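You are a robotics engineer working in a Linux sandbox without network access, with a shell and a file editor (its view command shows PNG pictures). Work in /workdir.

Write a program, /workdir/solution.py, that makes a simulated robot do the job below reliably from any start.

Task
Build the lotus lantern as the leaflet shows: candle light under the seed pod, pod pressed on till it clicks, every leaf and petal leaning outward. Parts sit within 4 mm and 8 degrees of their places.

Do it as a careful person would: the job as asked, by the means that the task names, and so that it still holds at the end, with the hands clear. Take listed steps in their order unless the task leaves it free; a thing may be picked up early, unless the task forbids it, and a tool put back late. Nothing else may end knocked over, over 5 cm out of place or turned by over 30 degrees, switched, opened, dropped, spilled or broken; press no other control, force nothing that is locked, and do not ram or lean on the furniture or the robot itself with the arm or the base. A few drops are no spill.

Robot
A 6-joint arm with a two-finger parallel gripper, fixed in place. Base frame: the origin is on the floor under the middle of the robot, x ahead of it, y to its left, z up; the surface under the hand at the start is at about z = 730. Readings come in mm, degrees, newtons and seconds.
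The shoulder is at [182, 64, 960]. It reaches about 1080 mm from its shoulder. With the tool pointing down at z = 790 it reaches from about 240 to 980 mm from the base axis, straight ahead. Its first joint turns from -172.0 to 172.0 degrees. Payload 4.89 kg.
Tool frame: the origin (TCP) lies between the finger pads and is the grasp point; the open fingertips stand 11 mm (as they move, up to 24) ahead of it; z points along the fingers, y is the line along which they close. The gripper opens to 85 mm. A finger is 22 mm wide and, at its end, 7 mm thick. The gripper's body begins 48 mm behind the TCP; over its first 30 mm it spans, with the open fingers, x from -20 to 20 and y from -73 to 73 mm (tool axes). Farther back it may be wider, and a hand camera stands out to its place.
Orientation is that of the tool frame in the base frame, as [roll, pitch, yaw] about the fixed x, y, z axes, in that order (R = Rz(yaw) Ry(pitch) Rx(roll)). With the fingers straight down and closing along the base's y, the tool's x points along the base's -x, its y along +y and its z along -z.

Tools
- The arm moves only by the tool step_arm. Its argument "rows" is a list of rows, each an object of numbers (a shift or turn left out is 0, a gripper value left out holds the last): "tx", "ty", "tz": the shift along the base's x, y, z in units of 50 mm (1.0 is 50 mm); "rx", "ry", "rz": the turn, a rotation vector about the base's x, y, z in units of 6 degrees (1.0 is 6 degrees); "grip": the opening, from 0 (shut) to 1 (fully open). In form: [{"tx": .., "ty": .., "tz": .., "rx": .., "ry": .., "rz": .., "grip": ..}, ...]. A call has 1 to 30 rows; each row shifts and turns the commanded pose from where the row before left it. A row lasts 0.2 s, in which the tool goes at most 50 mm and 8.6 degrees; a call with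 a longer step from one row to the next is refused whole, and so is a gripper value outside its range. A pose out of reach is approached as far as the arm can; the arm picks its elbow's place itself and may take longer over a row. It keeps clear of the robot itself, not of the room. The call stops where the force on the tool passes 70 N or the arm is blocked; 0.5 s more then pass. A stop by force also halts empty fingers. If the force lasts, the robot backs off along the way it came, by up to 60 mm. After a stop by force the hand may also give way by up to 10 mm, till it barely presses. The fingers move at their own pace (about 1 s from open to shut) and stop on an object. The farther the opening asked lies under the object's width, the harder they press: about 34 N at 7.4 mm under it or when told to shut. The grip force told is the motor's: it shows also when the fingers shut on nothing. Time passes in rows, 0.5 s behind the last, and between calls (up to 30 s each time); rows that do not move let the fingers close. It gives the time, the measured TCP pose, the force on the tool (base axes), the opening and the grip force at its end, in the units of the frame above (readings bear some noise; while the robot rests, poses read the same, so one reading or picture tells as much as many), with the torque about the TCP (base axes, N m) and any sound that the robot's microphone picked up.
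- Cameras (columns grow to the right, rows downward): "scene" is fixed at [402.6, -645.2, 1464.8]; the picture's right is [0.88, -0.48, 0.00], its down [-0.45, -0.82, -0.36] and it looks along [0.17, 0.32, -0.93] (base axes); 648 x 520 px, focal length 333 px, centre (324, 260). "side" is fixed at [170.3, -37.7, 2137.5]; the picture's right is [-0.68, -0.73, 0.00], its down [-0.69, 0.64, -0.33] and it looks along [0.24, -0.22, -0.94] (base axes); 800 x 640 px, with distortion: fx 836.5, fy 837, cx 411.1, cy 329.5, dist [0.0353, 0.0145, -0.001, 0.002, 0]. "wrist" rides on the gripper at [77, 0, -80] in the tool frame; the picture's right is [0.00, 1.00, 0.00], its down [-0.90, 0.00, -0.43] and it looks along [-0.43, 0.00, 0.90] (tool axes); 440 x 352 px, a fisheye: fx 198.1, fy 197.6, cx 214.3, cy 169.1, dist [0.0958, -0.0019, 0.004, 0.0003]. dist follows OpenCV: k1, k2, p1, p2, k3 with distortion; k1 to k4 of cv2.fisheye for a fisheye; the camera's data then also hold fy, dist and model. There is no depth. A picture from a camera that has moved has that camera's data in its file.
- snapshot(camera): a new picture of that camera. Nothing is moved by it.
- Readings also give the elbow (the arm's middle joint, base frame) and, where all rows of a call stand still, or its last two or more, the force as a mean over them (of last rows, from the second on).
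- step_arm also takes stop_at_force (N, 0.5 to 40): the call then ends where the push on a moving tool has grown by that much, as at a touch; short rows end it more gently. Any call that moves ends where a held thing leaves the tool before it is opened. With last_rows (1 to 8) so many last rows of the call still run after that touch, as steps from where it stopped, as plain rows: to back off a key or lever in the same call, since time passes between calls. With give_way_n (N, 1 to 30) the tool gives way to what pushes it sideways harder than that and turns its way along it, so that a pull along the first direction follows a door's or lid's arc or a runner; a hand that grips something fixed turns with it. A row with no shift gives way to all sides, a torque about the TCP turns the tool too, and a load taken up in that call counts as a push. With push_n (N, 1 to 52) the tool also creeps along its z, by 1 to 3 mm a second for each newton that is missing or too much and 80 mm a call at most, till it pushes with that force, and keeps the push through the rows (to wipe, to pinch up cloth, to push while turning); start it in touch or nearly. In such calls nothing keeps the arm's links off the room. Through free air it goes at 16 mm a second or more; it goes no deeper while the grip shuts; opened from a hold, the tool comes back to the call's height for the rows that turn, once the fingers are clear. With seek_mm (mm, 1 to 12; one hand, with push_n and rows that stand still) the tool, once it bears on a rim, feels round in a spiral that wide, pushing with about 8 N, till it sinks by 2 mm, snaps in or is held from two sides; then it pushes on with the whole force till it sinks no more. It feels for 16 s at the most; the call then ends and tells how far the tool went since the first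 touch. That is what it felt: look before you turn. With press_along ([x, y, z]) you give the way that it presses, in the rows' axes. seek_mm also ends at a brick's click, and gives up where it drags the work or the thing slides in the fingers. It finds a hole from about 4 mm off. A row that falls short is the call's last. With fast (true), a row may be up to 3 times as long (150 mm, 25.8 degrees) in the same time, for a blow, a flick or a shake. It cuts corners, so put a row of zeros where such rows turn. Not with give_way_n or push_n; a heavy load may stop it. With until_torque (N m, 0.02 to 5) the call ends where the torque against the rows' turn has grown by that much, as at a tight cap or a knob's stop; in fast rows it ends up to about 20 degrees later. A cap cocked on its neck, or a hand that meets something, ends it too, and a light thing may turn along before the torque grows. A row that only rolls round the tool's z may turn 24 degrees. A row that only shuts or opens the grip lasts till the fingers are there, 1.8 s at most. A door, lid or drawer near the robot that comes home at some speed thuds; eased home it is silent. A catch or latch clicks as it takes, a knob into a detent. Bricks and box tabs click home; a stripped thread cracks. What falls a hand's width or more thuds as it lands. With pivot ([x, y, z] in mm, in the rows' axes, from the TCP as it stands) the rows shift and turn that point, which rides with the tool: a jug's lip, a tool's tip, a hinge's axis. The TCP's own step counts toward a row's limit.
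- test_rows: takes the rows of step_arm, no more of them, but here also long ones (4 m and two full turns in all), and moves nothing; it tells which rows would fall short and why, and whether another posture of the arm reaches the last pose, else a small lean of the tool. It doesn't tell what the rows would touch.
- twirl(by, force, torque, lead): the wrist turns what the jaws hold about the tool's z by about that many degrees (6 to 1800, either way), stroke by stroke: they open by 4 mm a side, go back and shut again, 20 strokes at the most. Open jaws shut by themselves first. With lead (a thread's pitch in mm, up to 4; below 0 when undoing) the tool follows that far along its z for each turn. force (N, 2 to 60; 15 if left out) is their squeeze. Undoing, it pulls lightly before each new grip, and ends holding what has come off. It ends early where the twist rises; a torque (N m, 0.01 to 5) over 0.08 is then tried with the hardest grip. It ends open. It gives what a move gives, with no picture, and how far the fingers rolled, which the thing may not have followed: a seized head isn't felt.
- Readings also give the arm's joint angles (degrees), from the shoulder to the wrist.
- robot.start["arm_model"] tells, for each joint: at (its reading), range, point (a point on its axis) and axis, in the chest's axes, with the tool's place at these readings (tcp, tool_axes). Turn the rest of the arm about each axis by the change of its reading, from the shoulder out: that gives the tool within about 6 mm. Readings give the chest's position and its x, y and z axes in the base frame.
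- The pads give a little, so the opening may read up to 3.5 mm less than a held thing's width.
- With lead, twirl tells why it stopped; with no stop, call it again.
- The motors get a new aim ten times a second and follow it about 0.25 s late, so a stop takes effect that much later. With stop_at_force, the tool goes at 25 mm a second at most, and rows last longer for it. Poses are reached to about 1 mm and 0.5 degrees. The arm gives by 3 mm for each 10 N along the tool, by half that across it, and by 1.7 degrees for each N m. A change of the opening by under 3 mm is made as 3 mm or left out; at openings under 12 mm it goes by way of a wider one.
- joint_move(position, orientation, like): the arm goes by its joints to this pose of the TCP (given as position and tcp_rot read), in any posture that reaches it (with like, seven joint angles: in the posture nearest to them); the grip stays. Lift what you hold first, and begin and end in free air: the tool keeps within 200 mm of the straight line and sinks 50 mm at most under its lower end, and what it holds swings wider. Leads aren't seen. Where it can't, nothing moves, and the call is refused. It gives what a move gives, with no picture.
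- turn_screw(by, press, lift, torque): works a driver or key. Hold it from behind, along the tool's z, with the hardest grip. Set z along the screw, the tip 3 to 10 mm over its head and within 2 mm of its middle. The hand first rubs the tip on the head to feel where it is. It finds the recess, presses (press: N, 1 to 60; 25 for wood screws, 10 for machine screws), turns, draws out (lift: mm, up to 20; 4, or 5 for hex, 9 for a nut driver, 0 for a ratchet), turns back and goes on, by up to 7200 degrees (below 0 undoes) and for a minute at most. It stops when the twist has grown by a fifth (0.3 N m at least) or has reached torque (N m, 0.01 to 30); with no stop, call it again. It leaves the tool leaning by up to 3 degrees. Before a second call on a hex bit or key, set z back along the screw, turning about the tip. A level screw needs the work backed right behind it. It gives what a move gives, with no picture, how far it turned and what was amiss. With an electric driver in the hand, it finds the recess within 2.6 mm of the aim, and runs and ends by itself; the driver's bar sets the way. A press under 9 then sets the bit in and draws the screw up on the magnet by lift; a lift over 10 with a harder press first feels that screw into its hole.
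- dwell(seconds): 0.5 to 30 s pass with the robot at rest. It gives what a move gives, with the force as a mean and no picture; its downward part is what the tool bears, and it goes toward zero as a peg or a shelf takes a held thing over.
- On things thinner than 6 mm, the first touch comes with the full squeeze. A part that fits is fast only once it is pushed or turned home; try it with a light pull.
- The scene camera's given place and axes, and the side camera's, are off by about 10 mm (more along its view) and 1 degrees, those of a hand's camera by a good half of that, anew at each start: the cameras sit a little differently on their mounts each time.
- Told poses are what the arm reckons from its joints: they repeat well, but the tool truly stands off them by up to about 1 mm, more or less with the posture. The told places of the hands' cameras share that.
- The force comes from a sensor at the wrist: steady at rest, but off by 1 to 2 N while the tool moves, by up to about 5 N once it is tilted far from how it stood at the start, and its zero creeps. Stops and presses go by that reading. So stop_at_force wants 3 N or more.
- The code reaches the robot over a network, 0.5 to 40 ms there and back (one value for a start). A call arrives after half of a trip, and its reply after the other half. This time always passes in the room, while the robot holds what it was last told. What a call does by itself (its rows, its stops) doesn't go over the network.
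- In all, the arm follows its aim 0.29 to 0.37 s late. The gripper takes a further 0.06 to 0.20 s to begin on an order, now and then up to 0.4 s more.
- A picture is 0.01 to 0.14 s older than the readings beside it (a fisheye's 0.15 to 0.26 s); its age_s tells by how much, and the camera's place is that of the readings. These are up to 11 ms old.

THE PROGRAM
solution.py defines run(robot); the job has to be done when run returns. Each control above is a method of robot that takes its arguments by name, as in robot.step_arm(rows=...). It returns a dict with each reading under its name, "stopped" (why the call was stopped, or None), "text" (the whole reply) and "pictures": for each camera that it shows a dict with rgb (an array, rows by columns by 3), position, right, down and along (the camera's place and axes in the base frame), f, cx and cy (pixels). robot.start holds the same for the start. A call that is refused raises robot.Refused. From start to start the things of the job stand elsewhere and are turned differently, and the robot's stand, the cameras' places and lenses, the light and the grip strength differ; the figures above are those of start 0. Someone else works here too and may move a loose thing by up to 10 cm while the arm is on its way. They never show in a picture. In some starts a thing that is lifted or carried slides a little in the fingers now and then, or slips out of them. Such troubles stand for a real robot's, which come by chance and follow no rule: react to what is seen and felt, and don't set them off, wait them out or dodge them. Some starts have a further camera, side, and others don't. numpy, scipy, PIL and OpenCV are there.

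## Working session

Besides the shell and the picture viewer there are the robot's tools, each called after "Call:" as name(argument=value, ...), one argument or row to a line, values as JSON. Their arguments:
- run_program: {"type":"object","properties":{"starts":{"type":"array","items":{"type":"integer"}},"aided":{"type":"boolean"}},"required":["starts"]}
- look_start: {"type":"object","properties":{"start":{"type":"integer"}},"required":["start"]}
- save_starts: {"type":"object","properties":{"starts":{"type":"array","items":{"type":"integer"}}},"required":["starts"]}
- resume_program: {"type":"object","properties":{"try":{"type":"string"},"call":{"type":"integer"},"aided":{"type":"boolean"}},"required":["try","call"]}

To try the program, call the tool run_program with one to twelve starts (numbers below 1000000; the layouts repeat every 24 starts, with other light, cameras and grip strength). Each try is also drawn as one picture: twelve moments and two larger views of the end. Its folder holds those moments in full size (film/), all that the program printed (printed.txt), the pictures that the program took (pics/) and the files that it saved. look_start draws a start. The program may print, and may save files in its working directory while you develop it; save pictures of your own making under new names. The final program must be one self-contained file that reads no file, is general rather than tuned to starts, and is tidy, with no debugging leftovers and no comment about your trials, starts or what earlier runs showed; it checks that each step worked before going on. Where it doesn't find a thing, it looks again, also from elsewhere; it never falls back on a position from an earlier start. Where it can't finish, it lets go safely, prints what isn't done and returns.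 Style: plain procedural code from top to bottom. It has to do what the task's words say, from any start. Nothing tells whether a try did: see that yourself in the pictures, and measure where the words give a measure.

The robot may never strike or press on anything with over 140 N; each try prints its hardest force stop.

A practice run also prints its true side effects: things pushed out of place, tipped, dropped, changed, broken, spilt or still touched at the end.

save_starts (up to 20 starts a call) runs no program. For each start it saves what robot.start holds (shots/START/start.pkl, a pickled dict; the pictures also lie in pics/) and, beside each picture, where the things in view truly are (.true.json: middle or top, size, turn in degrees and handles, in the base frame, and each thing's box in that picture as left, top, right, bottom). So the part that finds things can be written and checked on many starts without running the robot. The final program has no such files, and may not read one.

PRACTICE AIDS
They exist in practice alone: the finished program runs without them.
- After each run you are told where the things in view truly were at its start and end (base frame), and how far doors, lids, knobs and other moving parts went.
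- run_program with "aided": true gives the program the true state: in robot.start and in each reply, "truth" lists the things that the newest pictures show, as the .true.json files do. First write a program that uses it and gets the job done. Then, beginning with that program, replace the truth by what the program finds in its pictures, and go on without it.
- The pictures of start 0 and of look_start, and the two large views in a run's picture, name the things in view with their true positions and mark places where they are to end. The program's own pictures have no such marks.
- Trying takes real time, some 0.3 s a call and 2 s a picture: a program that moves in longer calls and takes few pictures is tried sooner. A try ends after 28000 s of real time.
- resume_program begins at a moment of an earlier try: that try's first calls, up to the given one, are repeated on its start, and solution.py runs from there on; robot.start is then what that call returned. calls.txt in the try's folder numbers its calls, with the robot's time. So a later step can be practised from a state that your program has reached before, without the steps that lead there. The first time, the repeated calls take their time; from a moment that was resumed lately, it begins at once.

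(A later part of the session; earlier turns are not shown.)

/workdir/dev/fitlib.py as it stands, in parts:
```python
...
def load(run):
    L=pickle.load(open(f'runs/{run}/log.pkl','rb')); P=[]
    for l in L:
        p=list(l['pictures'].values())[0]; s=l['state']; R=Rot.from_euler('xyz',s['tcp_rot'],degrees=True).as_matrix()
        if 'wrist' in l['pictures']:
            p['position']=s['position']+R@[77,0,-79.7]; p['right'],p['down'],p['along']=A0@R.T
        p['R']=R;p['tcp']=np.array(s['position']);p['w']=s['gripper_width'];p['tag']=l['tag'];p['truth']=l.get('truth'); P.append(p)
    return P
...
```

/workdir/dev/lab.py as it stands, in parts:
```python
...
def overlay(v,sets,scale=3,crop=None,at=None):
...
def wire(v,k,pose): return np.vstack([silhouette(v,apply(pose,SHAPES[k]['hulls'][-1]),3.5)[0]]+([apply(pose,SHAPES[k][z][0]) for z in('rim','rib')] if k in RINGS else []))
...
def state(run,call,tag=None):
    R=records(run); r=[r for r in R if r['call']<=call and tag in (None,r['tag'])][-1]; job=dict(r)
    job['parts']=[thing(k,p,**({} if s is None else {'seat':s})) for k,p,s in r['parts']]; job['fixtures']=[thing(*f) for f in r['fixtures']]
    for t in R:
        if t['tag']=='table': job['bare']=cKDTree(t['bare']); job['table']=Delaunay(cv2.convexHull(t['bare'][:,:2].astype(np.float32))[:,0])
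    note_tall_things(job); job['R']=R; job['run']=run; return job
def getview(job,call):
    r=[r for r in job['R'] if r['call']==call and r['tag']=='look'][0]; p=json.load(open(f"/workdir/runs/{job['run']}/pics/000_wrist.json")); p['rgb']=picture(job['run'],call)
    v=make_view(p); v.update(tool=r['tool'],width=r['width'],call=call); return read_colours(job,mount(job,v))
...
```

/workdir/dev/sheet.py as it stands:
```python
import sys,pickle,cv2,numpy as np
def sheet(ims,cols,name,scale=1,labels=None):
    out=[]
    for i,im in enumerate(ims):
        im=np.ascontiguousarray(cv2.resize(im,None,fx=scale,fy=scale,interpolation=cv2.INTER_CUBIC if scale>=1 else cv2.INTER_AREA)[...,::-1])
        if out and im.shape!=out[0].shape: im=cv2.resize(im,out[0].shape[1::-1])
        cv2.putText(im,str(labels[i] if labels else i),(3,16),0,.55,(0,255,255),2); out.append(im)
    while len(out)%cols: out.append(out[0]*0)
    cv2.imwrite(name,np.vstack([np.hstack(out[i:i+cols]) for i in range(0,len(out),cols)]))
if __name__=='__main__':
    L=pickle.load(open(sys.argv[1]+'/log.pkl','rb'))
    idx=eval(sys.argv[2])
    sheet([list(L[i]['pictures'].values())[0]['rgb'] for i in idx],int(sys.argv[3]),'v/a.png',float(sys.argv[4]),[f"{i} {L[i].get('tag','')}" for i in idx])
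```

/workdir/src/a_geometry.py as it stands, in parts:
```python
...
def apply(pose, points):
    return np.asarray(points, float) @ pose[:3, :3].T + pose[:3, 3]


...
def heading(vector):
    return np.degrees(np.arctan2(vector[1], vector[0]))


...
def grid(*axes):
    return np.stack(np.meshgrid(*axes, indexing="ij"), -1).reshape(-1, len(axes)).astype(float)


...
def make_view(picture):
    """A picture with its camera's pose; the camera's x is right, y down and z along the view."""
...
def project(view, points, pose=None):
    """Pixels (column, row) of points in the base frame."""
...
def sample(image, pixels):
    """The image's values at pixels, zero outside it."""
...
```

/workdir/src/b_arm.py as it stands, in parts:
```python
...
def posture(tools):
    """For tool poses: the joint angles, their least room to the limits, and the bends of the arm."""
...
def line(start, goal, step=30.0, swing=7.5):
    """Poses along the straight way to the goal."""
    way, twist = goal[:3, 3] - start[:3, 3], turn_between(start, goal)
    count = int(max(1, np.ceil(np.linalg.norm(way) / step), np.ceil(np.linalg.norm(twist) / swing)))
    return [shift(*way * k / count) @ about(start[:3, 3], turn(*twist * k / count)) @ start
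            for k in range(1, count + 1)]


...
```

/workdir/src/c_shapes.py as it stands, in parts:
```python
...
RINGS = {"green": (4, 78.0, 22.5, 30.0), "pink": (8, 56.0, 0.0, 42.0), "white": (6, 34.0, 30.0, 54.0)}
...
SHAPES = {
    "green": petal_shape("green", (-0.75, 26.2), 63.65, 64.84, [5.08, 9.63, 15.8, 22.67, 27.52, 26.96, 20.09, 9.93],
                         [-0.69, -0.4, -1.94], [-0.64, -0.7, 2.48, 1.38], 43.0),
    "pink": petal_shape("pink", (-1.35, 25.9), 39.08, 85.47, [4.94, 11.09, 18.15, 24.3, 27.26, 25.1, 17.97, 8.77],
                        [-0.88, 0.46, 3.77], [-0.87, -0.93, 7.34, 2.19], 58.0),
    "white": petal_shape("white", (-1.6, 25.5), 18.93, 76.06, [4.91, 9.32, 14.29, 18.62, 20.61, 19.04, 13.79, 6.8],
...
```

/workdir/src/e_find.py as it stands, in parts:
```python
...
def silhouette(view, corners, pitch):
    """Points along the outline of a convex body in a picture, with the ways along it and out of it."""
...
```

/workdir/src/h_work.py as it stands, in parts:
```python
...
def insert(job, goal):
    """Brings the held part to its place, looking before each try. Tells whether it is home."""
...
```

View /workdir/v/a.png

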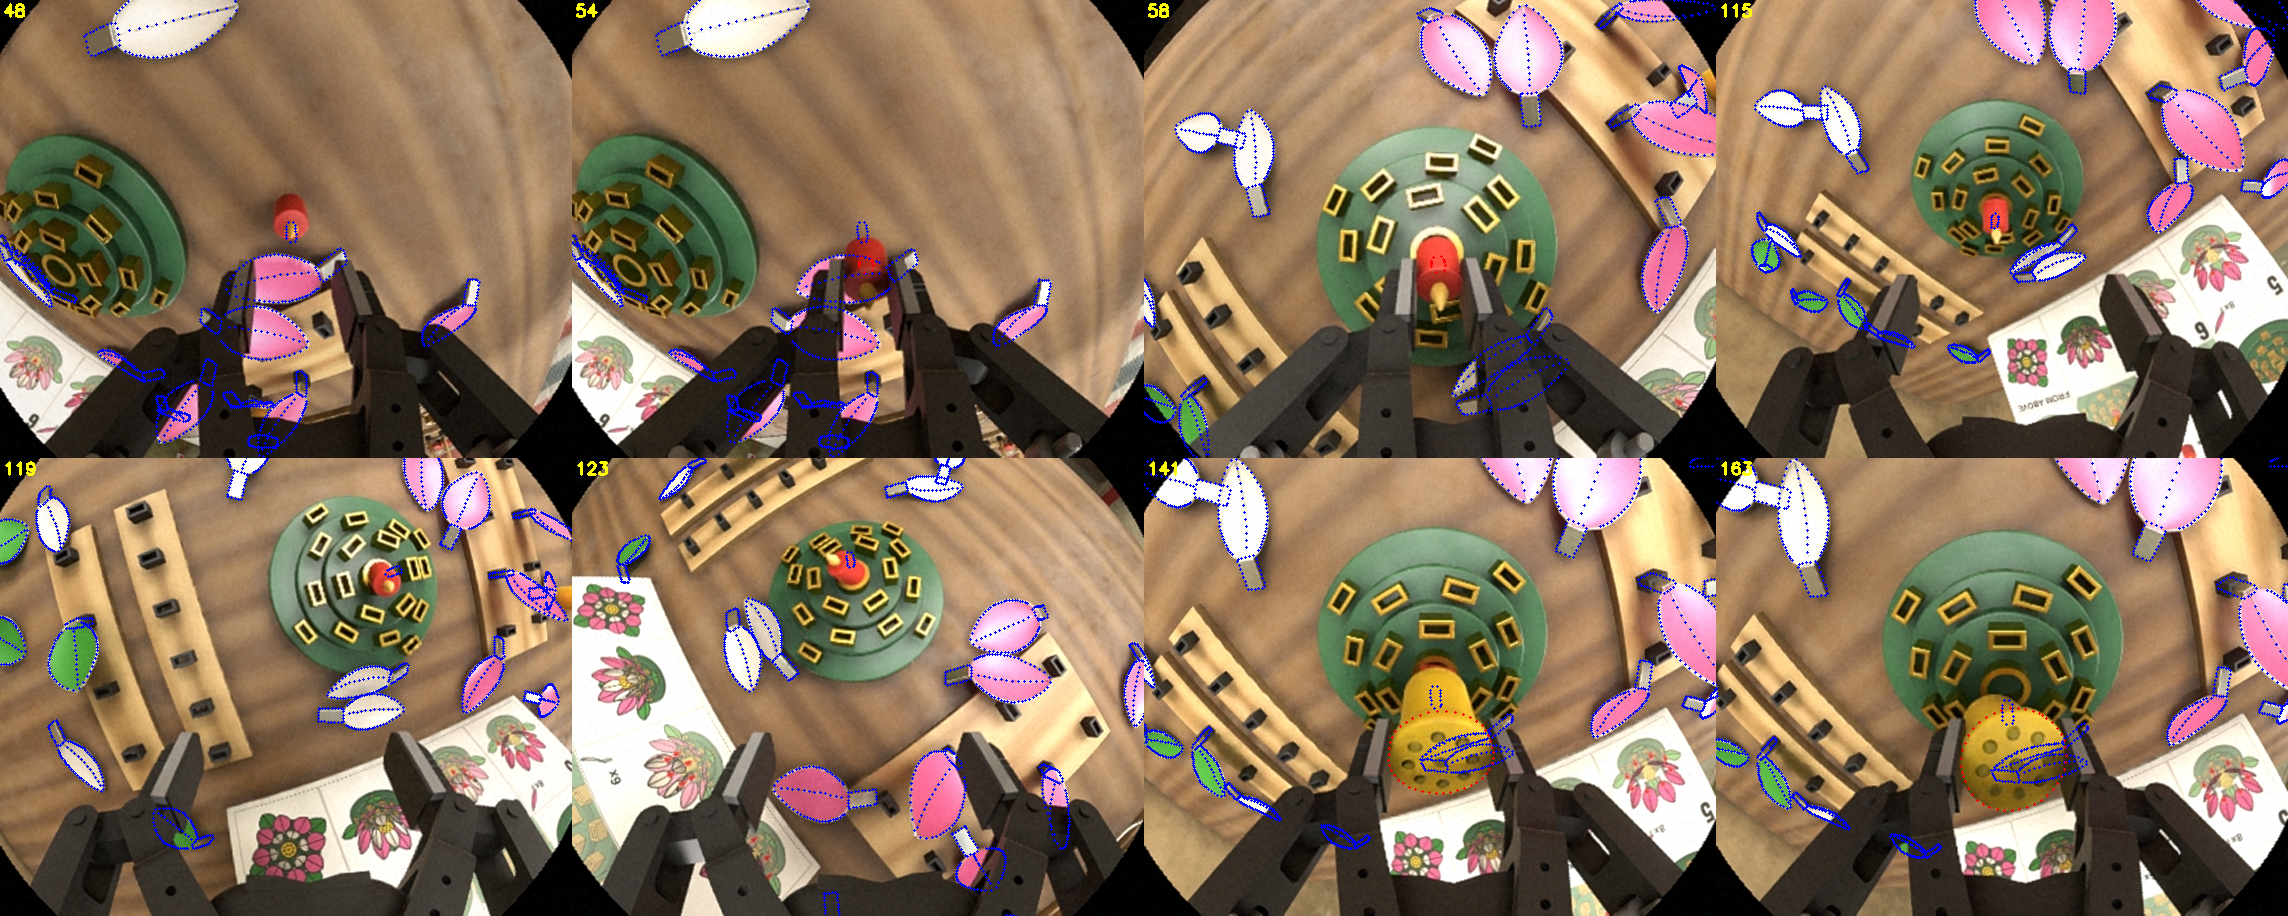

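```bash
cd /workdir && head -50 runs/011_start252/out.txt | cut -c1-200 | grep -v "base q"; for s in 243 246 247 249 256 259 260 261; do echo == $s; awk '/TASK/{n++} n<=2' runs/011_start$s/out.txt | grep -E "load|press|CHECK" | cut -c10-200; done
```

```text
  16   24  calibrate 0.68 [ 680.1 -329.7  729.4]
  40   52  calibrate 0.49 [ 680.1 -329.7  729.2]
  40   52  parts 20 new [] gone [] doubted 0
  46   69  TASK candle(40,126,z14 r687 t0) fit c1.2 w22 o37 lean4 t-3 m1.63 cpu14
  48   77   approach True q0.93 s0.9 [ 0.1  0.  -0. ]
  54   85    load q0.57/k0.51 [ 0.3 -0.2  0.2] [-0. -0. -0.]
  54   85   take True w 22.0
  56   90    load q0.77/k0.43 [ 0.5 -0.6 -1.3] [ -0.7 -24.  -12.1]
  58   93    load q0.79/k0.59 [ 0.9  0.4 -0. ] [ 0. -0. -0.]
  64  100   press False 10.2:0 9.5:0 9.0:1 8.8:5 8.8:3 aside [0. 0.] 
  67  103    load q0.78/k0.79 [-0. -0. -0.] [0. 0. 0.]
  72  109   press False 10.7:1 9.5:1 9.3:3 9.2:3 aside [0. 0.] 
  75  112    load q0.75/k0.68 [-0. -0. -0.] [0. 0. 0.]
  79  117   press False 11.3:2 10.5:4 10.5:3 aside [0. 0.] 
  82  119    load q0.74/k0.70 [-0. -0. -0.] [0. 0. 0.]
  86  124   press False 11.3:2 11.1:5 11.0:3 aside [ 0.  -0.1] 
  89  126    load q0.75/k0.73 [-0. -0. -0.] [0. 0. 0.]
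  95  134   press False 11.0:0 10.7:1 8.9:1 8.5:4 8.5:4 aside [0.2 0.2] 
  98  136    load q0.76/k0.73 [-0. -0. -0.] [0. 0. 0.]
 102  142   press False 11.6:2 10.7:3 10.5:3 aside [-0.2  0. ] 
 105  144    load q0.74/k0.69 [-0. -0. -0.] [0. 0. 0.]
 109  149   press False 11.4:2 11.2:6 11.2:4 aside [0. 0.] 
 112  151    load q0.74/k0.73 [-0. -0. -0.] [0. 0. 0.]
 116  156   press False 11.3:1 11.1:3 10.0:-0 aside [0. 0.] 
 119  159    load q0.75/k0.69 [-0. -0. -0.] [0. 0. 0.]
 123  164   press False 11.5:2 10.3:3 10.2:3 aside [0. 0.] 
 126  166    load q0.77/k0.69 [-0. -0. -0.] [0. 0. 0.]
 132  174   press False 10.7:1 10.6:2 9.4:2 8.8:3 8.8:3 aside [0.  0.2] 
 135  176    load q0.75/k0.66 [-0. -0. -0.] [0. 0. 0.]
 139  181   press False 11.6:3 11.3:4 11.1:4 aside [ 0.  -0.1] 
 143  186    load q0.77/k0.59 [-0.6  0.1 -0. ] [-0.  0.  0.]
 145  190   !! stopped in row 4: the force on the tool changed by as much as was asked; the commanded pose now lies on the ro [] [0.3, 0.5, 1.3] 22.0
 147  193   PUT (0.0, 37.0) candle(-240,31,z13 r485 t0)
 147  193   FIT False candle (0, 32.0)
 153  201   parts 20 new ['candle(-247,35,z14 r478 t0) 1.66'] gone ['candle(-240,32,z19 r485 t0)'] doubted 1
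 153  201  TASK candle(-247,35,z14 r478 t0) fit c1.2 w22 o37 lean3 t-3 m1.66 cpu16
 155  205   approach True q0.94 s1.0 [-0.2  0.3 -0. ]
 161  214    load q0.75/k0.36 [ 1.3  0.7 -0.7] [ -0.1 -23.9  -0.1]
== 243
    load q0.79/k0.36 [ 3.3  0.9 -1.1] [  0.  -32.    0.1]
    load q0.77/k0.81 [0. 0. 0.] [0. 0. 0.]
    load q0.80/k0.80 [0. 0. 0.] [0. 0. 0.]
   press False 10.3:0 9.4:1 7.8:0 6.6:0 5.3:1 4.8:5 4.4:8 4.3:10 4.1:14 4.3:6 aside [-0.6  0. ] 
    load q0.78/k0.78 [0. 0. 0.] [0. 0. 0.]
   press False 10.1:1 9.0:0 8.0:0 7.1:2 6.1:4 6.0:4 aside [0. 0.] 
    load q0.81/k0.78 [0. 0. 0.] [0. 0. 0.]
   press False 10.7:-0 9.5:0 8.0:0 7.1:1 6.6:4 6.6:3 aside [0. 0.] 
    load q0.83/k0.77 [0. 0. 0.] [0. 0. 0.]
   press False 10.6:0 9.5:0 7.7:1 7.2:2 5.8:2 4.9:6 4.5:8 4.4:10 4.4:13 4.5:6 aside [-1.  -0.2] 
    load q0.80/k0.79 [0. 0. 0.] [0. 0. 0.]
   press False 10.5:0 9.0:0 8.1:-0 7.1:1 5.5:2 4.7:3 4.4:8 4.2:11 3.9:16 4.0:8 aside [-0.1  0.8] 
    load q0.81/k0.76 [0. 0. 0.] [0. 0. 0.]
   press False 10.5:0 9.2:-0 8.3:1 7.8:2 6.9:4 6.7:3 aside [-0.1  0. ] 
    load q0.77/k0.72 [0. 0. 0.] [0. 0. 0.]
   press False 10.8:1 9.5:0 7.4:0 6.9:1 6.8:3 6.5:7 6.6:2 aside [0. 0.] 
    load q0.78/k0.65 [0. 0. 0.] [0. 0. 0.]
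   press False 10.2:0 9.2:1 8.2:-0 6.7:1 6.6:3 6.5:3 aside [0. 0.] 
    load q0.80/k0.70 [0. 0. 0.] [0. 0. 0.]
   press False 10.6:0 9.3:1 8.5:0 7.3:1 7.1:5 7.1:3 aside [0. 0.] 
    load q0.83/k0.68 [0. 0. 0.] [0. 0. 0.]
   press False 10.6:0 9.7:-0 8.1:-0 7.2:0 6.5:2 5.3:4 4.4:9 4.2:11 4.0:13 4.1:7 aside [-0.5  0.7] 
    load q0.84/k0.63 [-0.5  0.2 -0.1] [-0.  -0.1 -0. ]
   press False 10.6:-0 9.3:-0 8.5:-0 7.4:1 6.4:3 6.3:3 aside [0. 0.] 
    load q0.80/k0.79 [-0. -0.  0.] [0. 0. 0.]
    load q0.63/k0.63 [ 0.1 -0.  -0.1] [-0. -0. -0.]
    load q0.68/k0.62 [-0.  0.  0.] [0. 0. 0.]
    load q0.78/k0.68 [-0.  0.  0.] [0. 0. 0.]
   press True 10.6:0 9.6:1 8.1:1 7.0:1 6.0:1 2.7:0 1.9:0 0.6:0 -1.2:0 -1.6:2 -1.6:5 -1.6:3 aside [0. 0.] 
  CHECK True ca0 q0.95 s0.5 d0.3 a0
== 246
    load q0.58/k0.57 [-0.   0.2 -0.1] [ 0. -0. -0.]
    load q0.79/k0.63 [0. 0. 0.] [0. 0. 0.]
    load q0.77/k0.69 [0. 0. 0.] [0. 0. 0.]
   press True 10.9:0 9.8:-0 8.1:0 7.4:-0 5.4:-0 3.4:0 1.6:-0 0.3:0 -0.6:0 -1.2:2 -1.2:5 -1.3:7 -1.3:5 aside [0. 0.] 
  CHECK True ca0 q0.96 s0.5 d0.4 a0
    load q0.90/k0.82 [-0.1  0.2 -0.3] [ 0.   0.1 -0. ]
    load q0.91/k0.85 [-0. -0.  0.] [0. 0. 0.]
    load q0.90/k0.86 [-0. -0.  0.] [0. 0. 0.]
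   press True 12.6:-0 11.3:-0 10.4:-0 8.7:-0 7.5:-0 4.6:-0 2.1:0 1.3:1 1.2:3 1.1:7 1.0:9 0.2:11 0.1:5 aside [0. 0.] 
  CHECK True ca0 q0.00 s0.0 d0.0 a0 | po0 q0.77 s0.5 d0.3 a0
== 247
    load q0.72/k0.77 [ 0.2  0.  -0.1] [ 0.  -0.1  0. ]
    load q0.81/k0.72 [-0.  0.  0.] [0. 0. 0.]
    load q0.70/k0.74 [-0.  0.  0.] [0. 0. 0.]
   press True 11.0:-0 10.0:0 8.4:0 7.3:1 5.6:0 3.4:0 1.7:1 0.7:1 -0.8:0 -0.8:3 -0.9:5 -0.9:7 -0.9:5 aside [0. 0.] 
  CHECK True ca0 q0.93 s0.5 d0.5 a0
    load q0.95/k0.87 [-0.2  0.2  0.4] [0.  0.2 0. ]
    load q0.90/k0.88 [0. 0. 0.] [0. 0. 0.]
    load q0.94/k0.91 [0. 0. 0.] [0. 0. 0.]
   press True 12.4:-0 11.4:0 10.4:0 8.9:0 7.7:0 4.7:0 2.7:-0 1.0:1 0.9:3 0.8:5 0.8:7 0.7:11 -0.5:12 -0.5:7 aside [0. 0.] 
  CHECK True ca0 q0.00 s0.0 d0.0 a0 | po0 q0.82 s0.5 d0.4 a0
== 249
    load q0.63/k0.63 [ 0.2  0.  -0.1] [ 0. -0. -0.]
    load q0.62/k0.59 [-0.  0.  0.] [0. 0. 0.]
    load q0.66/k0.63 [-0.  0.  0.] [0. 0. 0.]
   press True 10.3:0 9.5:0 7.4:0 6.5:0 5.4:0 2.3:0 1.3:0 0.5:0 -1.0:1 -1.0:3 -1.1:7 -1.0:5 aside [0. 0.] 
  CHECK True ca0 q0.92 s0.5 d0.3 a0
    load q0.99/k0.98 [ 0.  -0.1 -0.3] [ 0. -0. -0.]
    load q0.74/k0.48 [-2.6 -0.3  4.6] [0.  0.1 0. ]
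    load q0.79/k0.76 [-0.  0.  0.] [0. 0. 0.]
   press False 16.7:3 16.7:5 16.6:7 16.6:11 16.8:5 aside [0. 0.] 
    load q0.80/k0.75 [-0.  0.  0.] [0. 0. 0.]
   press False 16.8:4 16.8:6 16.7:8 16.8:5 aside [0. 0.] 
    load q0.80/k0.64 [ 1.7 -0.4 -2.4] [-0. -0.  0.]
   press False 14.2:4 14.4:7 14.3:9 14.4:5 aside [0. 0.] 
    load q0.77/k0.74 [-0. -0.  0.] [0. 0. 0.]
   press False 14.2:3 14.2:7 14.2:3 aside [0. 0.] 
    load q0.89/k0.70 [-0.  -3.  -0.3] [ -4.1   0.1 -11.3]
   press False 13.2:0 13.0:4 13.0:7 13.0:9 13.0:5 aside [0. 0.] 
    load q0.85/k0.84 [-0. -0.  0.] [0. 0. 0.]
   press False 12.9:1 12.8:3 12.7:5 12.6:9 12.7:5 aside [0. 0.] 
    load q0.89/k0.91 [-0. -0.  0.] [0. 0. 0.]
   press False 13.0:2 13.0:5 13.0:8 13.0:3 aside [0. 0.] 
    load q0.87/k0.88 [-0. -0.  0.] [0. 0. 0.]
   press False 12.8:1 12.8:3 12.7:5 12.6:8 12.6:5 aside [0. 0.] 
    load q0.88/k0.84 [-0. -0.  0.] [0. 0. 0.]
   press False 13.2:0 13.1:3 13.1:7 13.1:9 13.1:5 aside [0. 0.] 
    load q0.86/k0.80 [-0. -0.  0.] [0. 0. 0.]
   press False 13.1:1 13.1:3 12.9:5 12.8:8 13.0:5 aside [0. 0.] 
    load q0.81/k0.83 [-0. -0.  0.] [0. 0. 0.]
   press False 13.1:1 13.0:3 13.0:5 12.7:9 12.9:5 aside [0. 0.] 
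    load q0.92/k0.93 [-0. -0.  0.] [0. 0. 0.]
== 256
    load q0.69/k0.64 [ 0.3  0.1 -0.1] [ 0.  -0.1  0. ]
    load q0.76/k0.66 [-0.  0.  0.] [0. 0. 0.]
    load q0.80/k0.69 [-0.  0.  0.] [0. 0. 0.]
   press True 11.6:-0 9.3:-0 8.3:-0 7.3:-0 6.4:-0 4.5:-0 2.4:-0 0.5:-1 -0.5:-1 -0.7:2 -0.8:4 -0.8:6 -0.8:7 aside [0. 0.] 
  CHECK True ca0 q0.95 s0.5 d0.4 a0
    load q0.93/k0.78 [-0.2 -0.4 -0.4] [-0.  0. -0.]
    load q0.89/k0.81 [0. 0. 0.] [0. 0. 0.]
    load q0.90/k0.80 [0. 0. 0.] [0. 0. 0.]
   press True 13.0:0 11.6:0 10.8:-0 8.5:-0 7.2:-0 5.3:-0 2.3:-0 1.8:1 1.7:4 1.7:6 1.6:9 1.5:10 0.5:13 0.5:7 aside [-0.5  0.1] 
  CHECK True ca0 q0.00 s0.0 d0.0 a0 | po0 q0.71 s0.5 d0.8 a1
== 259
    load q0.73/k0.47 [ 4.6 -0.1 -4.4] [  0.  -32.1  -0. ]
    load q0.78/k0.77 [0. 0. 0.] [0. 0. 0.]
    load q0.81/k0.77 [0. 0. 0.] [0. 0. 0.]
   press True 10.1:-0 9.1:-0 8.2:-0 6.4:-0 5.3:-0 2.8:1 2.6:3 2.4:5 2.3:7 2.1:12 2.0:14 2.1:8 aside [-0.2  0. ] 
  CHECK True ca0 q0.42 s0.5 d0.2 a0
    load q0.90/k0.51 [-0.4  0.6 -0.6] [ 0.  0. -0.]
    load q0.91/k0.90 [-0.  0.  0.] [0. 0. 0.]
    load q0.76/k0.50 [ 1.1  0.1 -0.2] [-0.  -0.2  0. ]
   press False 13.7:2 13.8:4 13.6:5 13.3:8 13.4:5 aside [0. 0.] 
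    load q0.83/k0.73 [-0. -0.  0.] [0. 0. 0.]
   press False 13.5:1 13.4:4 13.4:6 13.2:8 13.2:6 aside [0. 0.] 
    load q0.82/k0.78 [-0. -0.  0.] [0. 0. 0.]
   press True 12.3:0 11.2:0 10.4:0 9.1:-0 7.1:0 5.1:-0 2.4:1 2.2:2 1.7:5 1.5:6 1.3:8 1.2:10 0.5:11 0.5:7 aside [0. 0.] 
  CHECK True ca0 q0.00 s0.0 d0.0 a0 | po0 q0.73 s0.5 d0.4 a0
== 260
    load q0.61/k0.67 [ 0.3 -0.  -0. ] [-0. -0. -0.]
    load q0.65/k0.60 [ 0.  0. -0.] [0. 0. 0.]
    load q0.70/k0.65 [ 0.  0. -0.] [0. 0. 0.]
   press True 10.3:-0 9.3:-0 8.3:0 7.1:0 5.0:-0 3.1:-0 1.2:-0 0.3:-1 -0.7:-0 -0.8:2 -0.9:6 -0.9:5 aside [0. 0.] 
  CHECK True ca0 q0.94 s0.5 d0.4 a0
    load q0.88/k0.87 [-0.2  0.1 -0.3] [ 0.  0. -0.]
    load q0.83/k0.82 [0. 0. 0.] [0. 0. 0.]
    load q0.80/k0.78 [0. 0. 0.] [0. 0. 0.]
   press True 12.4:-0 11.4:0 9.5:0 8.4:1 7.5:0 4.2:-0 2.2:0 1.3:1 1.2:4 1.1:6 1.0:8 0.9:10 -0.2:12 -0.2:6 aside [0. 0.] 
  CHECK True ca0 q0.00 s0.0 d0.0 a0 | po0 q0.74 s0.5 d0.7 a0
== 261
    load q0.65/k0.47 [0.4 0.4 0. ] [ 0. -0.  0.]
    load q0.68/k0.51 [0. 0. 0.] [0. 0. 0.]
    load q0.61/k0.56 [0. 0. 0.] [0. 0. 0.]
   press True 11.3:-0 10.3:0 7.8:0 6.7:0 5.7:-0 3.5:-0 1.5:0 0.5:0 -0.8:0 -1.3:2 -1.1:5 -1.1:7 -1.1:5 aside [0. 0.] 
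  CHECK True ca0 q0.94 s0.5 d0.3 a0
    load q0.99/k0.97 [-0.1  0.1 -0.2] [-0.  0.  0.]
    load q0.87/k0.80 [-0.  0.  0.] [0. 0. 0.]
    load q0.89/k0.86 [-0.  0.  0.] [0. 0. 0.]
   press True 13.1:-0 12.2:3 12.1:4 12.1:6 7.0:-0 5.2:0 2.0:-0 1.6:2 1.5:5 1.2:6 1.1:9 1.0:11 0.4:13 0.4:7 aside [0. 0.] 
  CHECK True ca0 q0.00 s0.0 d0.0 a0 | po0 q0.74 s0.5 d0.7 a1
```

```bash
cd /workdir && cat dev/hand.py; awk '/TASK/{n++} n==2' runs/011_start249/out.txt | grep -E "load|FIT|PUT|True" | cut -c1-150 | (head -9; tail -4); awk '/TASK/{n++} n==2||n==3' runs/011_start249/out.txt | tail -16 | cut -c1-150; cat > dev/hand.py <<'E'
from lab import *
ims=[]; N=[]
for a in sys.argv[3:]:
    run,C=a.split(':')
    for c in eval('['+C+']'):
        job=state(run,c); v=getview(job,c); k,h=job['load']; P=v['tool']@h; prior=v['tool']@state(run,c,'load')['prior']
        w=lambda P: wire(v,k,P) if k in RINGS else np.vstack([silhouette(v,apply(P,H),3.5)[0] for H in SHAPES[k]['hulls']])
        ims.append(overlay(v,[(w(prior),(0,0,255)),(w(P),(0,255,0))],float(sys.argv[1]),(440,440),apply(prior,SHAPES[k]['centre']))); N.append('%s:%d'%(run[-3:],c))
sheet(ims,int(sys.argv[2]),'v/a.png',1,N)
E
grep -m4 -E "TASK pod" -A6 runs/011_start249/out.txt | grep load | head -3 | cut -c1-20
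```

```text
from lab import *
ims=[]; lab=[]
for a in sys.argv[3:]:
  run,calls=a.split(':')
  for c in map(int,calls.split(',')):
    job=state(run,c,'load'); v=getview(job,c); k,h=job['load']; W=wire(v,k,v['tool']@h); W0=wire(v,k,v['tool']@job['prior'])
    ims.append(overlay(v,[(W0[::2],(0,0,255)),(W[::2],(255,0,0))],float(sys.argv[1]),(320,400))); lab.append(c)
sheet(ims,int(sys.argv[2]),'v/a.png',1,lab)
  91  132   approach True q0.77 s1.0 [-0.3 -0.1  0. ]
  97  141    load q0.99/k0.98 [ 0.  -0.1 -0.3] [ 0. -0. -0.]
  97  141   take True w 44.1
  99  145    load q0.74/k0.48 [-2.6 -0.3  4.6] [0.  0.1 0. ]
 101  147    load q0.79/k0.76 [-0.  0.  0.] [0. 0. 0.]
 110  156    load q0.80/k0.75 [-0.  0.  0.] [0. 0. 0.]
 118  165    load q0.80/k0.64 [ 1.7 -0.4 -2.4] [-0. -0.  0.]
 126  173    load q0.77/k0.74 [-0. -0.  0.] [0. 0. 0.]
 133  181    load q0.89/k0.70 [-0.  -3.  -0.3] [ -4.1   0.1 -11.3]
 196  252    load q0.92/k0.93 [-0. -0.  0.] [0. 0. 0.]
 200  258   PUT (0.0, 59.1) pod(-280,111,z24 r404 t0)
 200  258   FIT False pod (0, 59.1)
 206  265  TASK pod(-280,112,z24 r403 t0) fit c0.7 w45 o60 lean11 t-12 m1.67 cpu22
 208  267   approach True q0.93 s1.0 [-0.4 -0.2  0. ]
 214  276    load q0.95/k0.98 [-0.   0.1 -0.2] [-0.   0.1  0. ]
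 214  276   take True w 44.9
 216  278    load q0.87/k0.83 [-0.  0.  0.] [0. 0. 0.]
 216  278    base q0.80 n229 [-0.1 -0.2  0. ]
 218  280    load q0.93/k0.91 [-0.  0.  0.] [0. 0. 0.]
 218  280    base q0.82 n197 [-0.   0.2 -0. ]
 231  297   !!  ['heard: snap'] [-1.9, 1.7, 10.8] 44.5
 232  298   press True 12.6:-0 11.8:0 10.7:0 8.5:0 7.5:0 5.4:-0 2.2:0 1.4:0 1.3:3 0.9:7 0.8:9 -0.0:10 -0.0:5 aside [0. 0.] 
 234  302   FIT True pod (0, 59.9)
 244  312   base q0.60 n1422 [ 0.3 -0.3  0.1]
 244  312  CHECK True ca0 q0.00 s0.0 d0.0 a0 | po0 q0.78 s0.5 d0.2 a0
  97  141    load q0
  99  145    load q0
 101  147    load q0
```

```bash
cd /workdir && for s in 243 259 246; do grep -m1 load runs/011_start$s/out.txt | cut -c1-6; done; python3 dev/hand.py 3.4 4 011_start249:97,99,133,196 011_start240:54 011_start252:54,56 011_start243:$(grep -m1 load runs/011_start243/out.txt | cut -c1-4 | tr -d ' ')
```

```text
  54  
  54  
  54  
```

View /workdir/v/a.png

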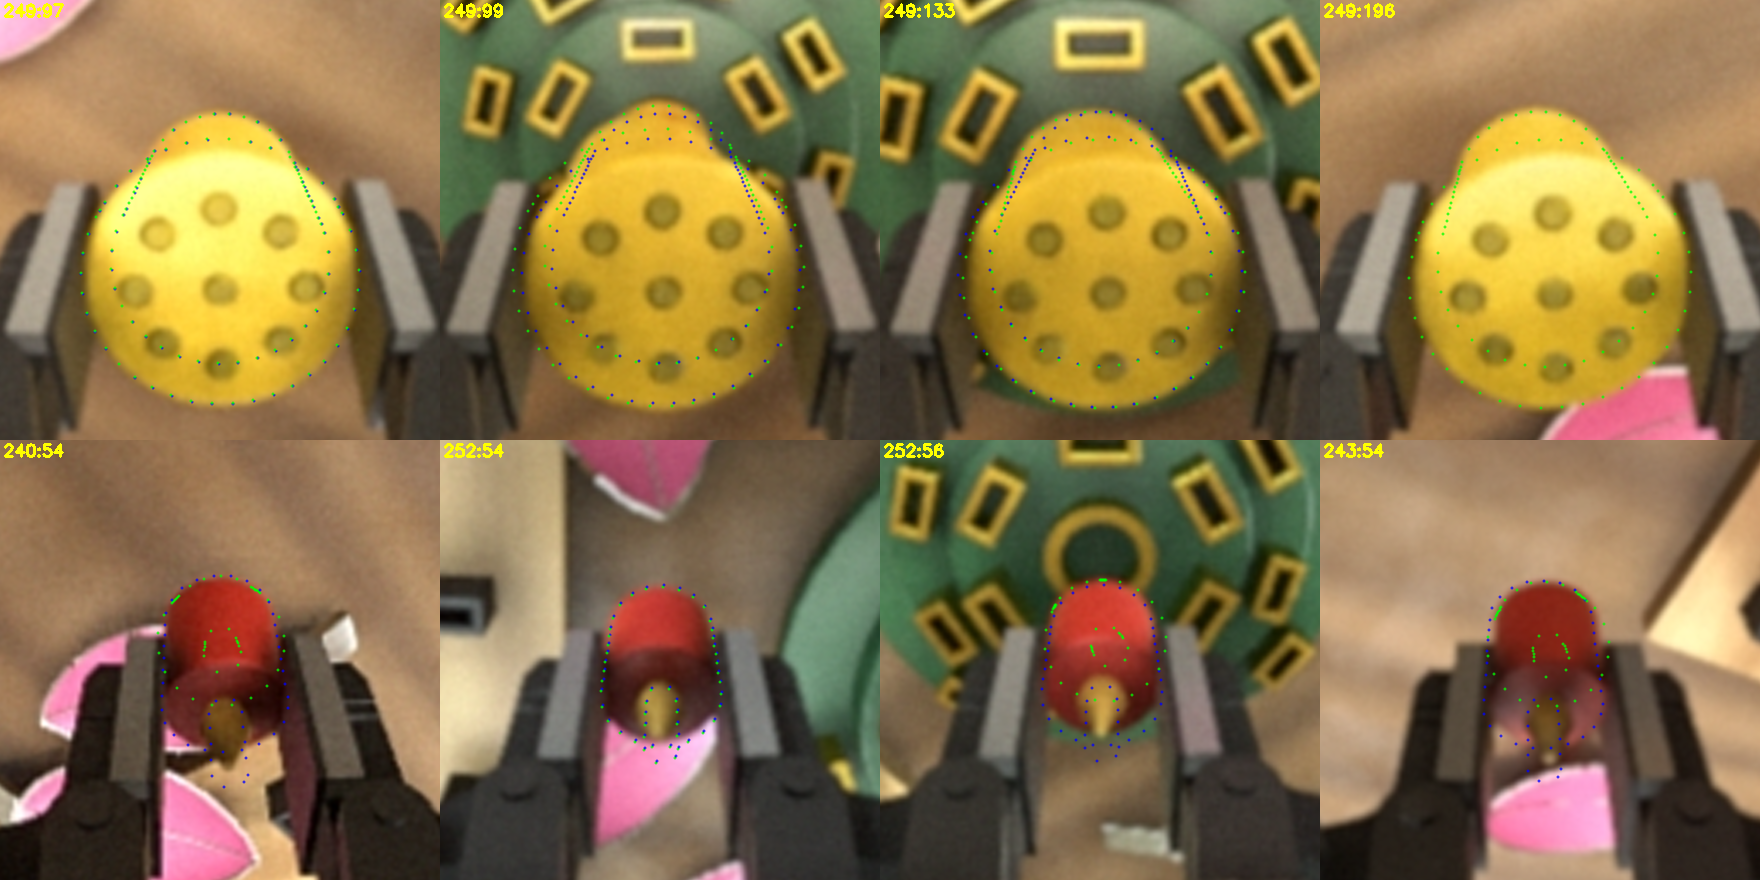

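```bash
cd /workdir && python3 dev/brief.py runs/011_start246 | cut -c1-200 | head -70
```

```text
== runs/011_start246
   ok: caF poF piC piC whC whC whC
264 382 TASK white(35,-111,z7 r762 t71) push [23. -0.] n5 lean2 m1.69 cpu37
266 390 approach True q0.02 s0.0 [0. -0. 0.]
275 402 !! stopped in row 5: FORCEo [] [0.0, -1.2, -0.2] 0.0
277 406 pushed at 0.0 load -0.6
283 412 parts 20 new ['white(47,-112,z6 r773 t73) 1.42'] gone ['white(35,-111,z7 r762 t71)']
283 412 TASK white(47,-112,z6 r773 t73) push [8. 10.] n3 lean2 m1.42 cpu42
285 422 approach True q0.67 s0.9 [0.7 0. 0.]
296 437 pushed at 0.0 load -0.6
302 445 parts 20 new ['white(55,-110,z6 r779 t72) 1.64'] gone ['white(47,-112,z6 r773 t73)'] doubted 1
302 445 TASK white(55,-110,z6 r779 t72) push [15. 13.] n5 lean2 m1.64 cpu47
304 455 approach True q0.81 s1.0 [0.1 0.1 0.]
313 468 !! stopped in row 5: FORCEo [] [0.5, -1.0, 0.4] 0.0
315 471 pushed at 0.0 load -0.3
321 479 TASK white(59,-107,z6 r781 t73) carry c7.6 w41 o56 lean12 t84T m1.50 cpu48
323 484 approach True q0.94 s0.9 [0.3 0. 0.]
326 489 !! stopped in row 1: LOST [] [-0.7, -0.6, 0.2] 0.0
328 493 take False w 0.0
334 499 parts 20 new ['white(52,-128,z6 r785 t71) 1.68'] gone ['white(59,-107,z6 r781 t73)']
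334 499 TASK white(52,-128,z6 r785 t71) push [23. 1.] n5 lean2 m1.68 cpu55
336 510 approach True q0.45 s0.2 [-0. -0.4 -0.]
347 526 pushed at 0.0 load 1.0
353 532 parts 20 new ['white(69,-128,z6 r800 t71) 1.70'] gone ['white(52,-128,z6 r785 t71)'] doubted 1
353 532 TASK white(69,-128,z6 r800 t71) push [-1. -10.] n3 lean27 m1.70 cpu65
355 546 approach True q0.77 s0.5 [-0. -0.3 0.]
366 562 pushed at 0.0 load -0.0
372 570 parts 20 new ['white(71,-129,z7 r802 t71) 1.70'] gone ['white(69,-128,z6 r800 t71)']
   ok: grF grF grF
492 822 TASK white(-49,-371,z7 r864 t71) carry c1.3 w41 o56 lean4 t68 m1.72 cpu167
494 840 approach True q0.92 s1.0 [0.1 -0.2 -0.]
500 849 take True w 40.7
506 860 PUT (0.0, 55.7) white(-287,-487,z6 r834 t72)
511 866 !! stopped in row 5: the force on the tool passed its limit at 77 N (the readings are from after the stop); the c [] [-0.5, 4.9, -3.3] 79.6
   ok: grF piF piF piF piF piF piF piF piF whF whF whF whF
1032 1963 TASK white(-286,-488,z6 r835 t72) fit c4.1 w41 o56 lean36 t36T m1.78 cpu551
1033 1978 !! stopped in row 8: the arm was blocked; the commanded pose is now the measured one [] [-1.3, 1.0, -0.8] 56.5
1033 1978 approach False
1039 1985 TASK white(-287,-488,z6 r835 t71) fit c4.9 w41 o56 lean51 t20 m1.72 cpu564
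1040 2002 !! stopped in row 20: the arm was blocked; the commanded pose is now the measured one [] [-2.1, 0.6, -1.2] 56.5
1040 2002 approach False
1043 2008 !! stopped in row 15: the force on the tool passed its limit at 72 N (the readings are from after the stop); the [] [-1.5, 2.4, -1.3] 81.3
   ok: whC whF
1100 2121 SURVEY ['white(71,-129,z7 r802 t71)']
1124 2176 SURVEY ['white(71,-129,z7 r802 t71)']
1154 2242 SURVEY ['white(71,-129,z6 r803 t71)']
1178 2297 TASK white(72,-128,z5 r803 t72) push [-7. -10.] n3 lean15 m1.15 cpu681
1180 2311 approach True q0.56 s0.5 [-0.7 -0.1 0.]
1191 2326 pushed at 0.0 load 0.2
1197 2335 parts 20 new ['white(64,-136,z5 r800 t74) 1.17'] gone ['white(72,-128,z5 r803 t72)'] doubted 1
1197 2335 SURVEY ['white(64,-136,z5 r800 t74)']
1221 2389 SURVEY ['white(65,-136,z6 r801 t74)']
1245 2447 SURVEY ['white(64,-136,z6 r800 t73)']
1269 2499 SURVEY ['white(64,-135,z6 r800 t73)']
1293 2545 SURVEY ['white(65,-136,z7 r801 t75)']
1317 2600 SURVEY ['white(63,-136,z7 r800 t73)']
1341 2638 END cpu853 mem302
```

```bash
cd /workdir && python3 dev/brief.py runs/011_start259 | cut -c1-170 | sed -n 12,44p
```

```text
311 466 TASK green(89,-415,z12 r1062 t43) push [11. -6.] n3 lean46 m1.51 cpu52
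313 475 approach True q0.46 s0.2 [-0.1 -0.2 0.]
324 490 pushed at 0.0 load 0.5
330 496 TASK green(90,-417,z13 r1064 t43) push [17. 60.] n13 lean46 m1.59 cpu56
332 502 approach True q0.84 s1.0 [-0.2 -0. 0.]
343 519 pushed at 0.0 load -0.5
349 525 parts 20 new ['green(97,-408,z13 r1063 t43) 1.53'] gone ['green(90,-417,z13 r1064 t43)']
349 525 TASK green(97,-408,z13 r1063 t43) push [7. 37.] n8 lean46 m1.53 cpu61
352 539 approach True q0.20 s0.1 [-0.3 0. -0.]
363 555 pushed at 0.0 load -0.5
369 560 TASK green(97,-408,z12 r1064 t43) push [7. -11.] n3 lean46 m1.56 cpu68
371 572 approach True q1.00 s1.0 [-0.3 0.4 -0.]
382 587 pushed at 0.0 load -0.3
388 594 TASK green(98,-410,z13 r1066 t44) carry c9.3 w57 o72 lean48 t13 m1.61 cpu69
391 605 approach True q0.82 s1.0 [-0.2 -0.2 0.]
396 614 take False w 8.9
402 620 parts 20 new ['green(98,-419,z13 r1072 t43) 1.64'] gone ['green(98,-410,z13 r1066 t44)']
402 620 TASK green(98,-419,z13 r1072 t43) push [16. 35.] n8 lean46 m1.64 cpu73
404 631 approach True q0.93 s1.0 [-0.6 0.5 -0.]
415 647 pushed at 0.0 load 0.6
421 655 TASK green(99,-418,z13 r1072 t43) carry c11.9 w57 o72 lean48 t7 m1.55 cpu78
424 670 approach True q0.84 s1.0 [-0.3 0.1 0.]
427 675 !! stopped in row 1: LOST [] [-0.7, -6.5, 18.4] 14.9
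428 678 !! ['out of reach, approached as far as the arm can: row 1 (row 1: the arm is stretched; short by 0.0 mm '] [1.5, -0.7, -0.9] 72.7
429 681 take False w 14.9
435 686 TASK green(97,-421,z13 r1073 t42) push [15. 35.] n8 lean46 m1.60 cpu83
438 700 approach True q0.75 s0.3 [-0.2 0.1 -0.]
449 716 pushed at 0.0 load 0.1
455 722 parts 20 new ['green(103,-422,z13 r1077 t43) 1.59'] gone ['green(97,-421,z13 r1073 t42)']
455 722 TASK green(103,-422,z13 r1077 t43) push [17. 35.] n8 lean46 m1.59 cpu89
458 737 approach True q0.85 s1.0 [-0.3 0.2 -0.]
469 753 pushed at 0.0 load -0.0
475 759 TASK green(103,-421,z14 r1077 t44) push [10. 21.] n5 lean46 m1.57 cpu95
```

```bash
cd /workdir && ls runs/011_start246/ runs/011_start246/pics | head -12; python3 - <<'E'
import sys; sys.path.insert(0,'dev')
from lab import *
ims=[cv2.imread(f)[...,::-1] for f in sorted(glob.glob('runs/011_start246/pics/000_s*.png'))]
job=state('011_start246',512)
for c in [r['call'] for r in job['R'] if r['tag']=='look' and 506<r['call']<=513]:
    j=state('011_start246',c,'look'); A,r,B=posture(j['tool']); print(c,j['tool'][:3,3],j['tool'][:3,2],A,'\n',B.round().tolist()); 
ims.append(cv2.resize(getview(job,c)['rgb'],None,fx=1.45,fy=1.45))
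ims=[cv2.resize(i,(650,520)) for i in ims]; sheet(ims,3,'v/a.png',1,list(range(len(ims))))
E
grep -E "^ *(511|1033|1040|1043)\b" runs/011_start246/calls.txt | cut -c1-300
```

```text
runs/011_start246/:
calls.txt
film
film.png
out.txt
pics
printed.txt
rec.pkl
solution.py

runs/011_start246/pics:
000_scene.json
508 [ 374.7 -772.   843.4] [-0.14 -0.06 -0.99] [-74.48  55.43  52.51 109.13  98.89  75.32] 
 [[154.0, -337.0, 1201.0], [254.0, -697.0, 1080.0], [383.0, -661.0, 1080.0], [409.0, -757.0, 1082.0]]
510 [ 278.6 -757.2  817.6] [ 0.15  0.12 -0.98] [-86.44  52.37  60.54 106.23  81.18  58.24] 
 [[81.0, -336.0, 1219.0], [103.0, -697.0, 1067.0], [237.0, -688.0, 1067.0], [243.0, -787.0, 1055.0]]
512 [ 324.4 -828.6  818.6] [ 0.14 -0.02 -0.99] [-83.45  60.29  47.03 109.69  81.9   87.81] 
 [[102.0, -367.0, 1171.0], [145.0, -739.0, 1054.0], [278.0, -723.0, 1054.0], [289.0, -823.0, 1058.0]]
511 865.6 s step_arm
1033 1978.3 s step_arm
1040 2002.0 s step_arm
1043 2008.0 s step_arm
```

View /workdir/v/a.png

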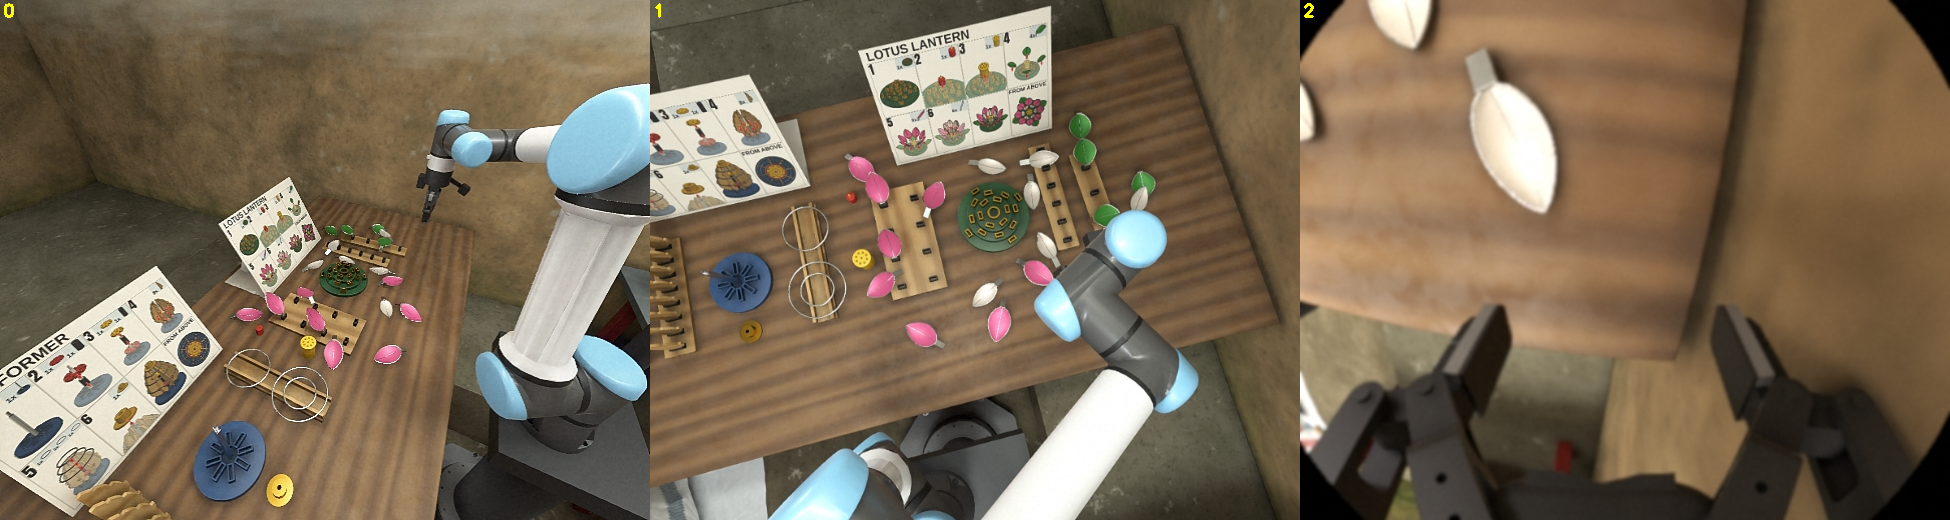

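```bash
cd /workdir && cat > dev/t34.py <<'E'
from lab import *
ims=[]
for n in range(24):
    s=pickle.load(open(f'shots/{n}/start.pkl','rb')); B=pickle.load(open('dev/fix.pkl','rb'))[n][0]
    v=make_view(s['pictures'].get('side') or s['pictures']['scene'])
    xs=np.arange(500,-700,-6.); ys=np.arange(1100,-950,-6.)
    cells=apply(B,grid(xs,ys,[0])).reshape(len(xs),len(ys),3); im=np.ascontiguousarray(sample(v['rgb'],project(v,cells)))
    cv2.line(im,(int((1100+600)/6),0),(int((1100+600)/6),len(xs)),(255,0,0),1); ims.append(im)
    print(n,B[:2,3].round(),round(heading(B[:3,0])),end='; ')
sheet(ims,6,'v/a.png',1,list(range(24)))
E
python3 dev/t34.py
```

```text
0 [ 630. -330.] 0; 1 [380. 580.] 90; 2 [ 730. -430.] 0; 3 [ 630. -380.] 0; 4 [ 630. -330.] 1; 5 [ 730. -279.] 0; 6 [ 680. -280.] 0; 7 [ 680. -330.] 2; 8 [ 629. -380.] 0; 9 [ 680. -330.] 0; 10 [ 679. -329.] 0; 11 [279. 579.] 91; 12 [ 681. -329.] 2; 13 [ 680. -280.] -1; 14 [ 681. -280.] 0; 15 [ 630. -280.] 0; 16 [ 730. -280.] 0; 17 [ 630. -280.] 0; 18 [ 680. -329.] 0; 19 [ 730. -330.] 0; 20 [ 679. -381.] 0; 21 [ 630. -430.] 0; 22 [330. 580.] 91; 23 [ 730. -280.] 0; 
```

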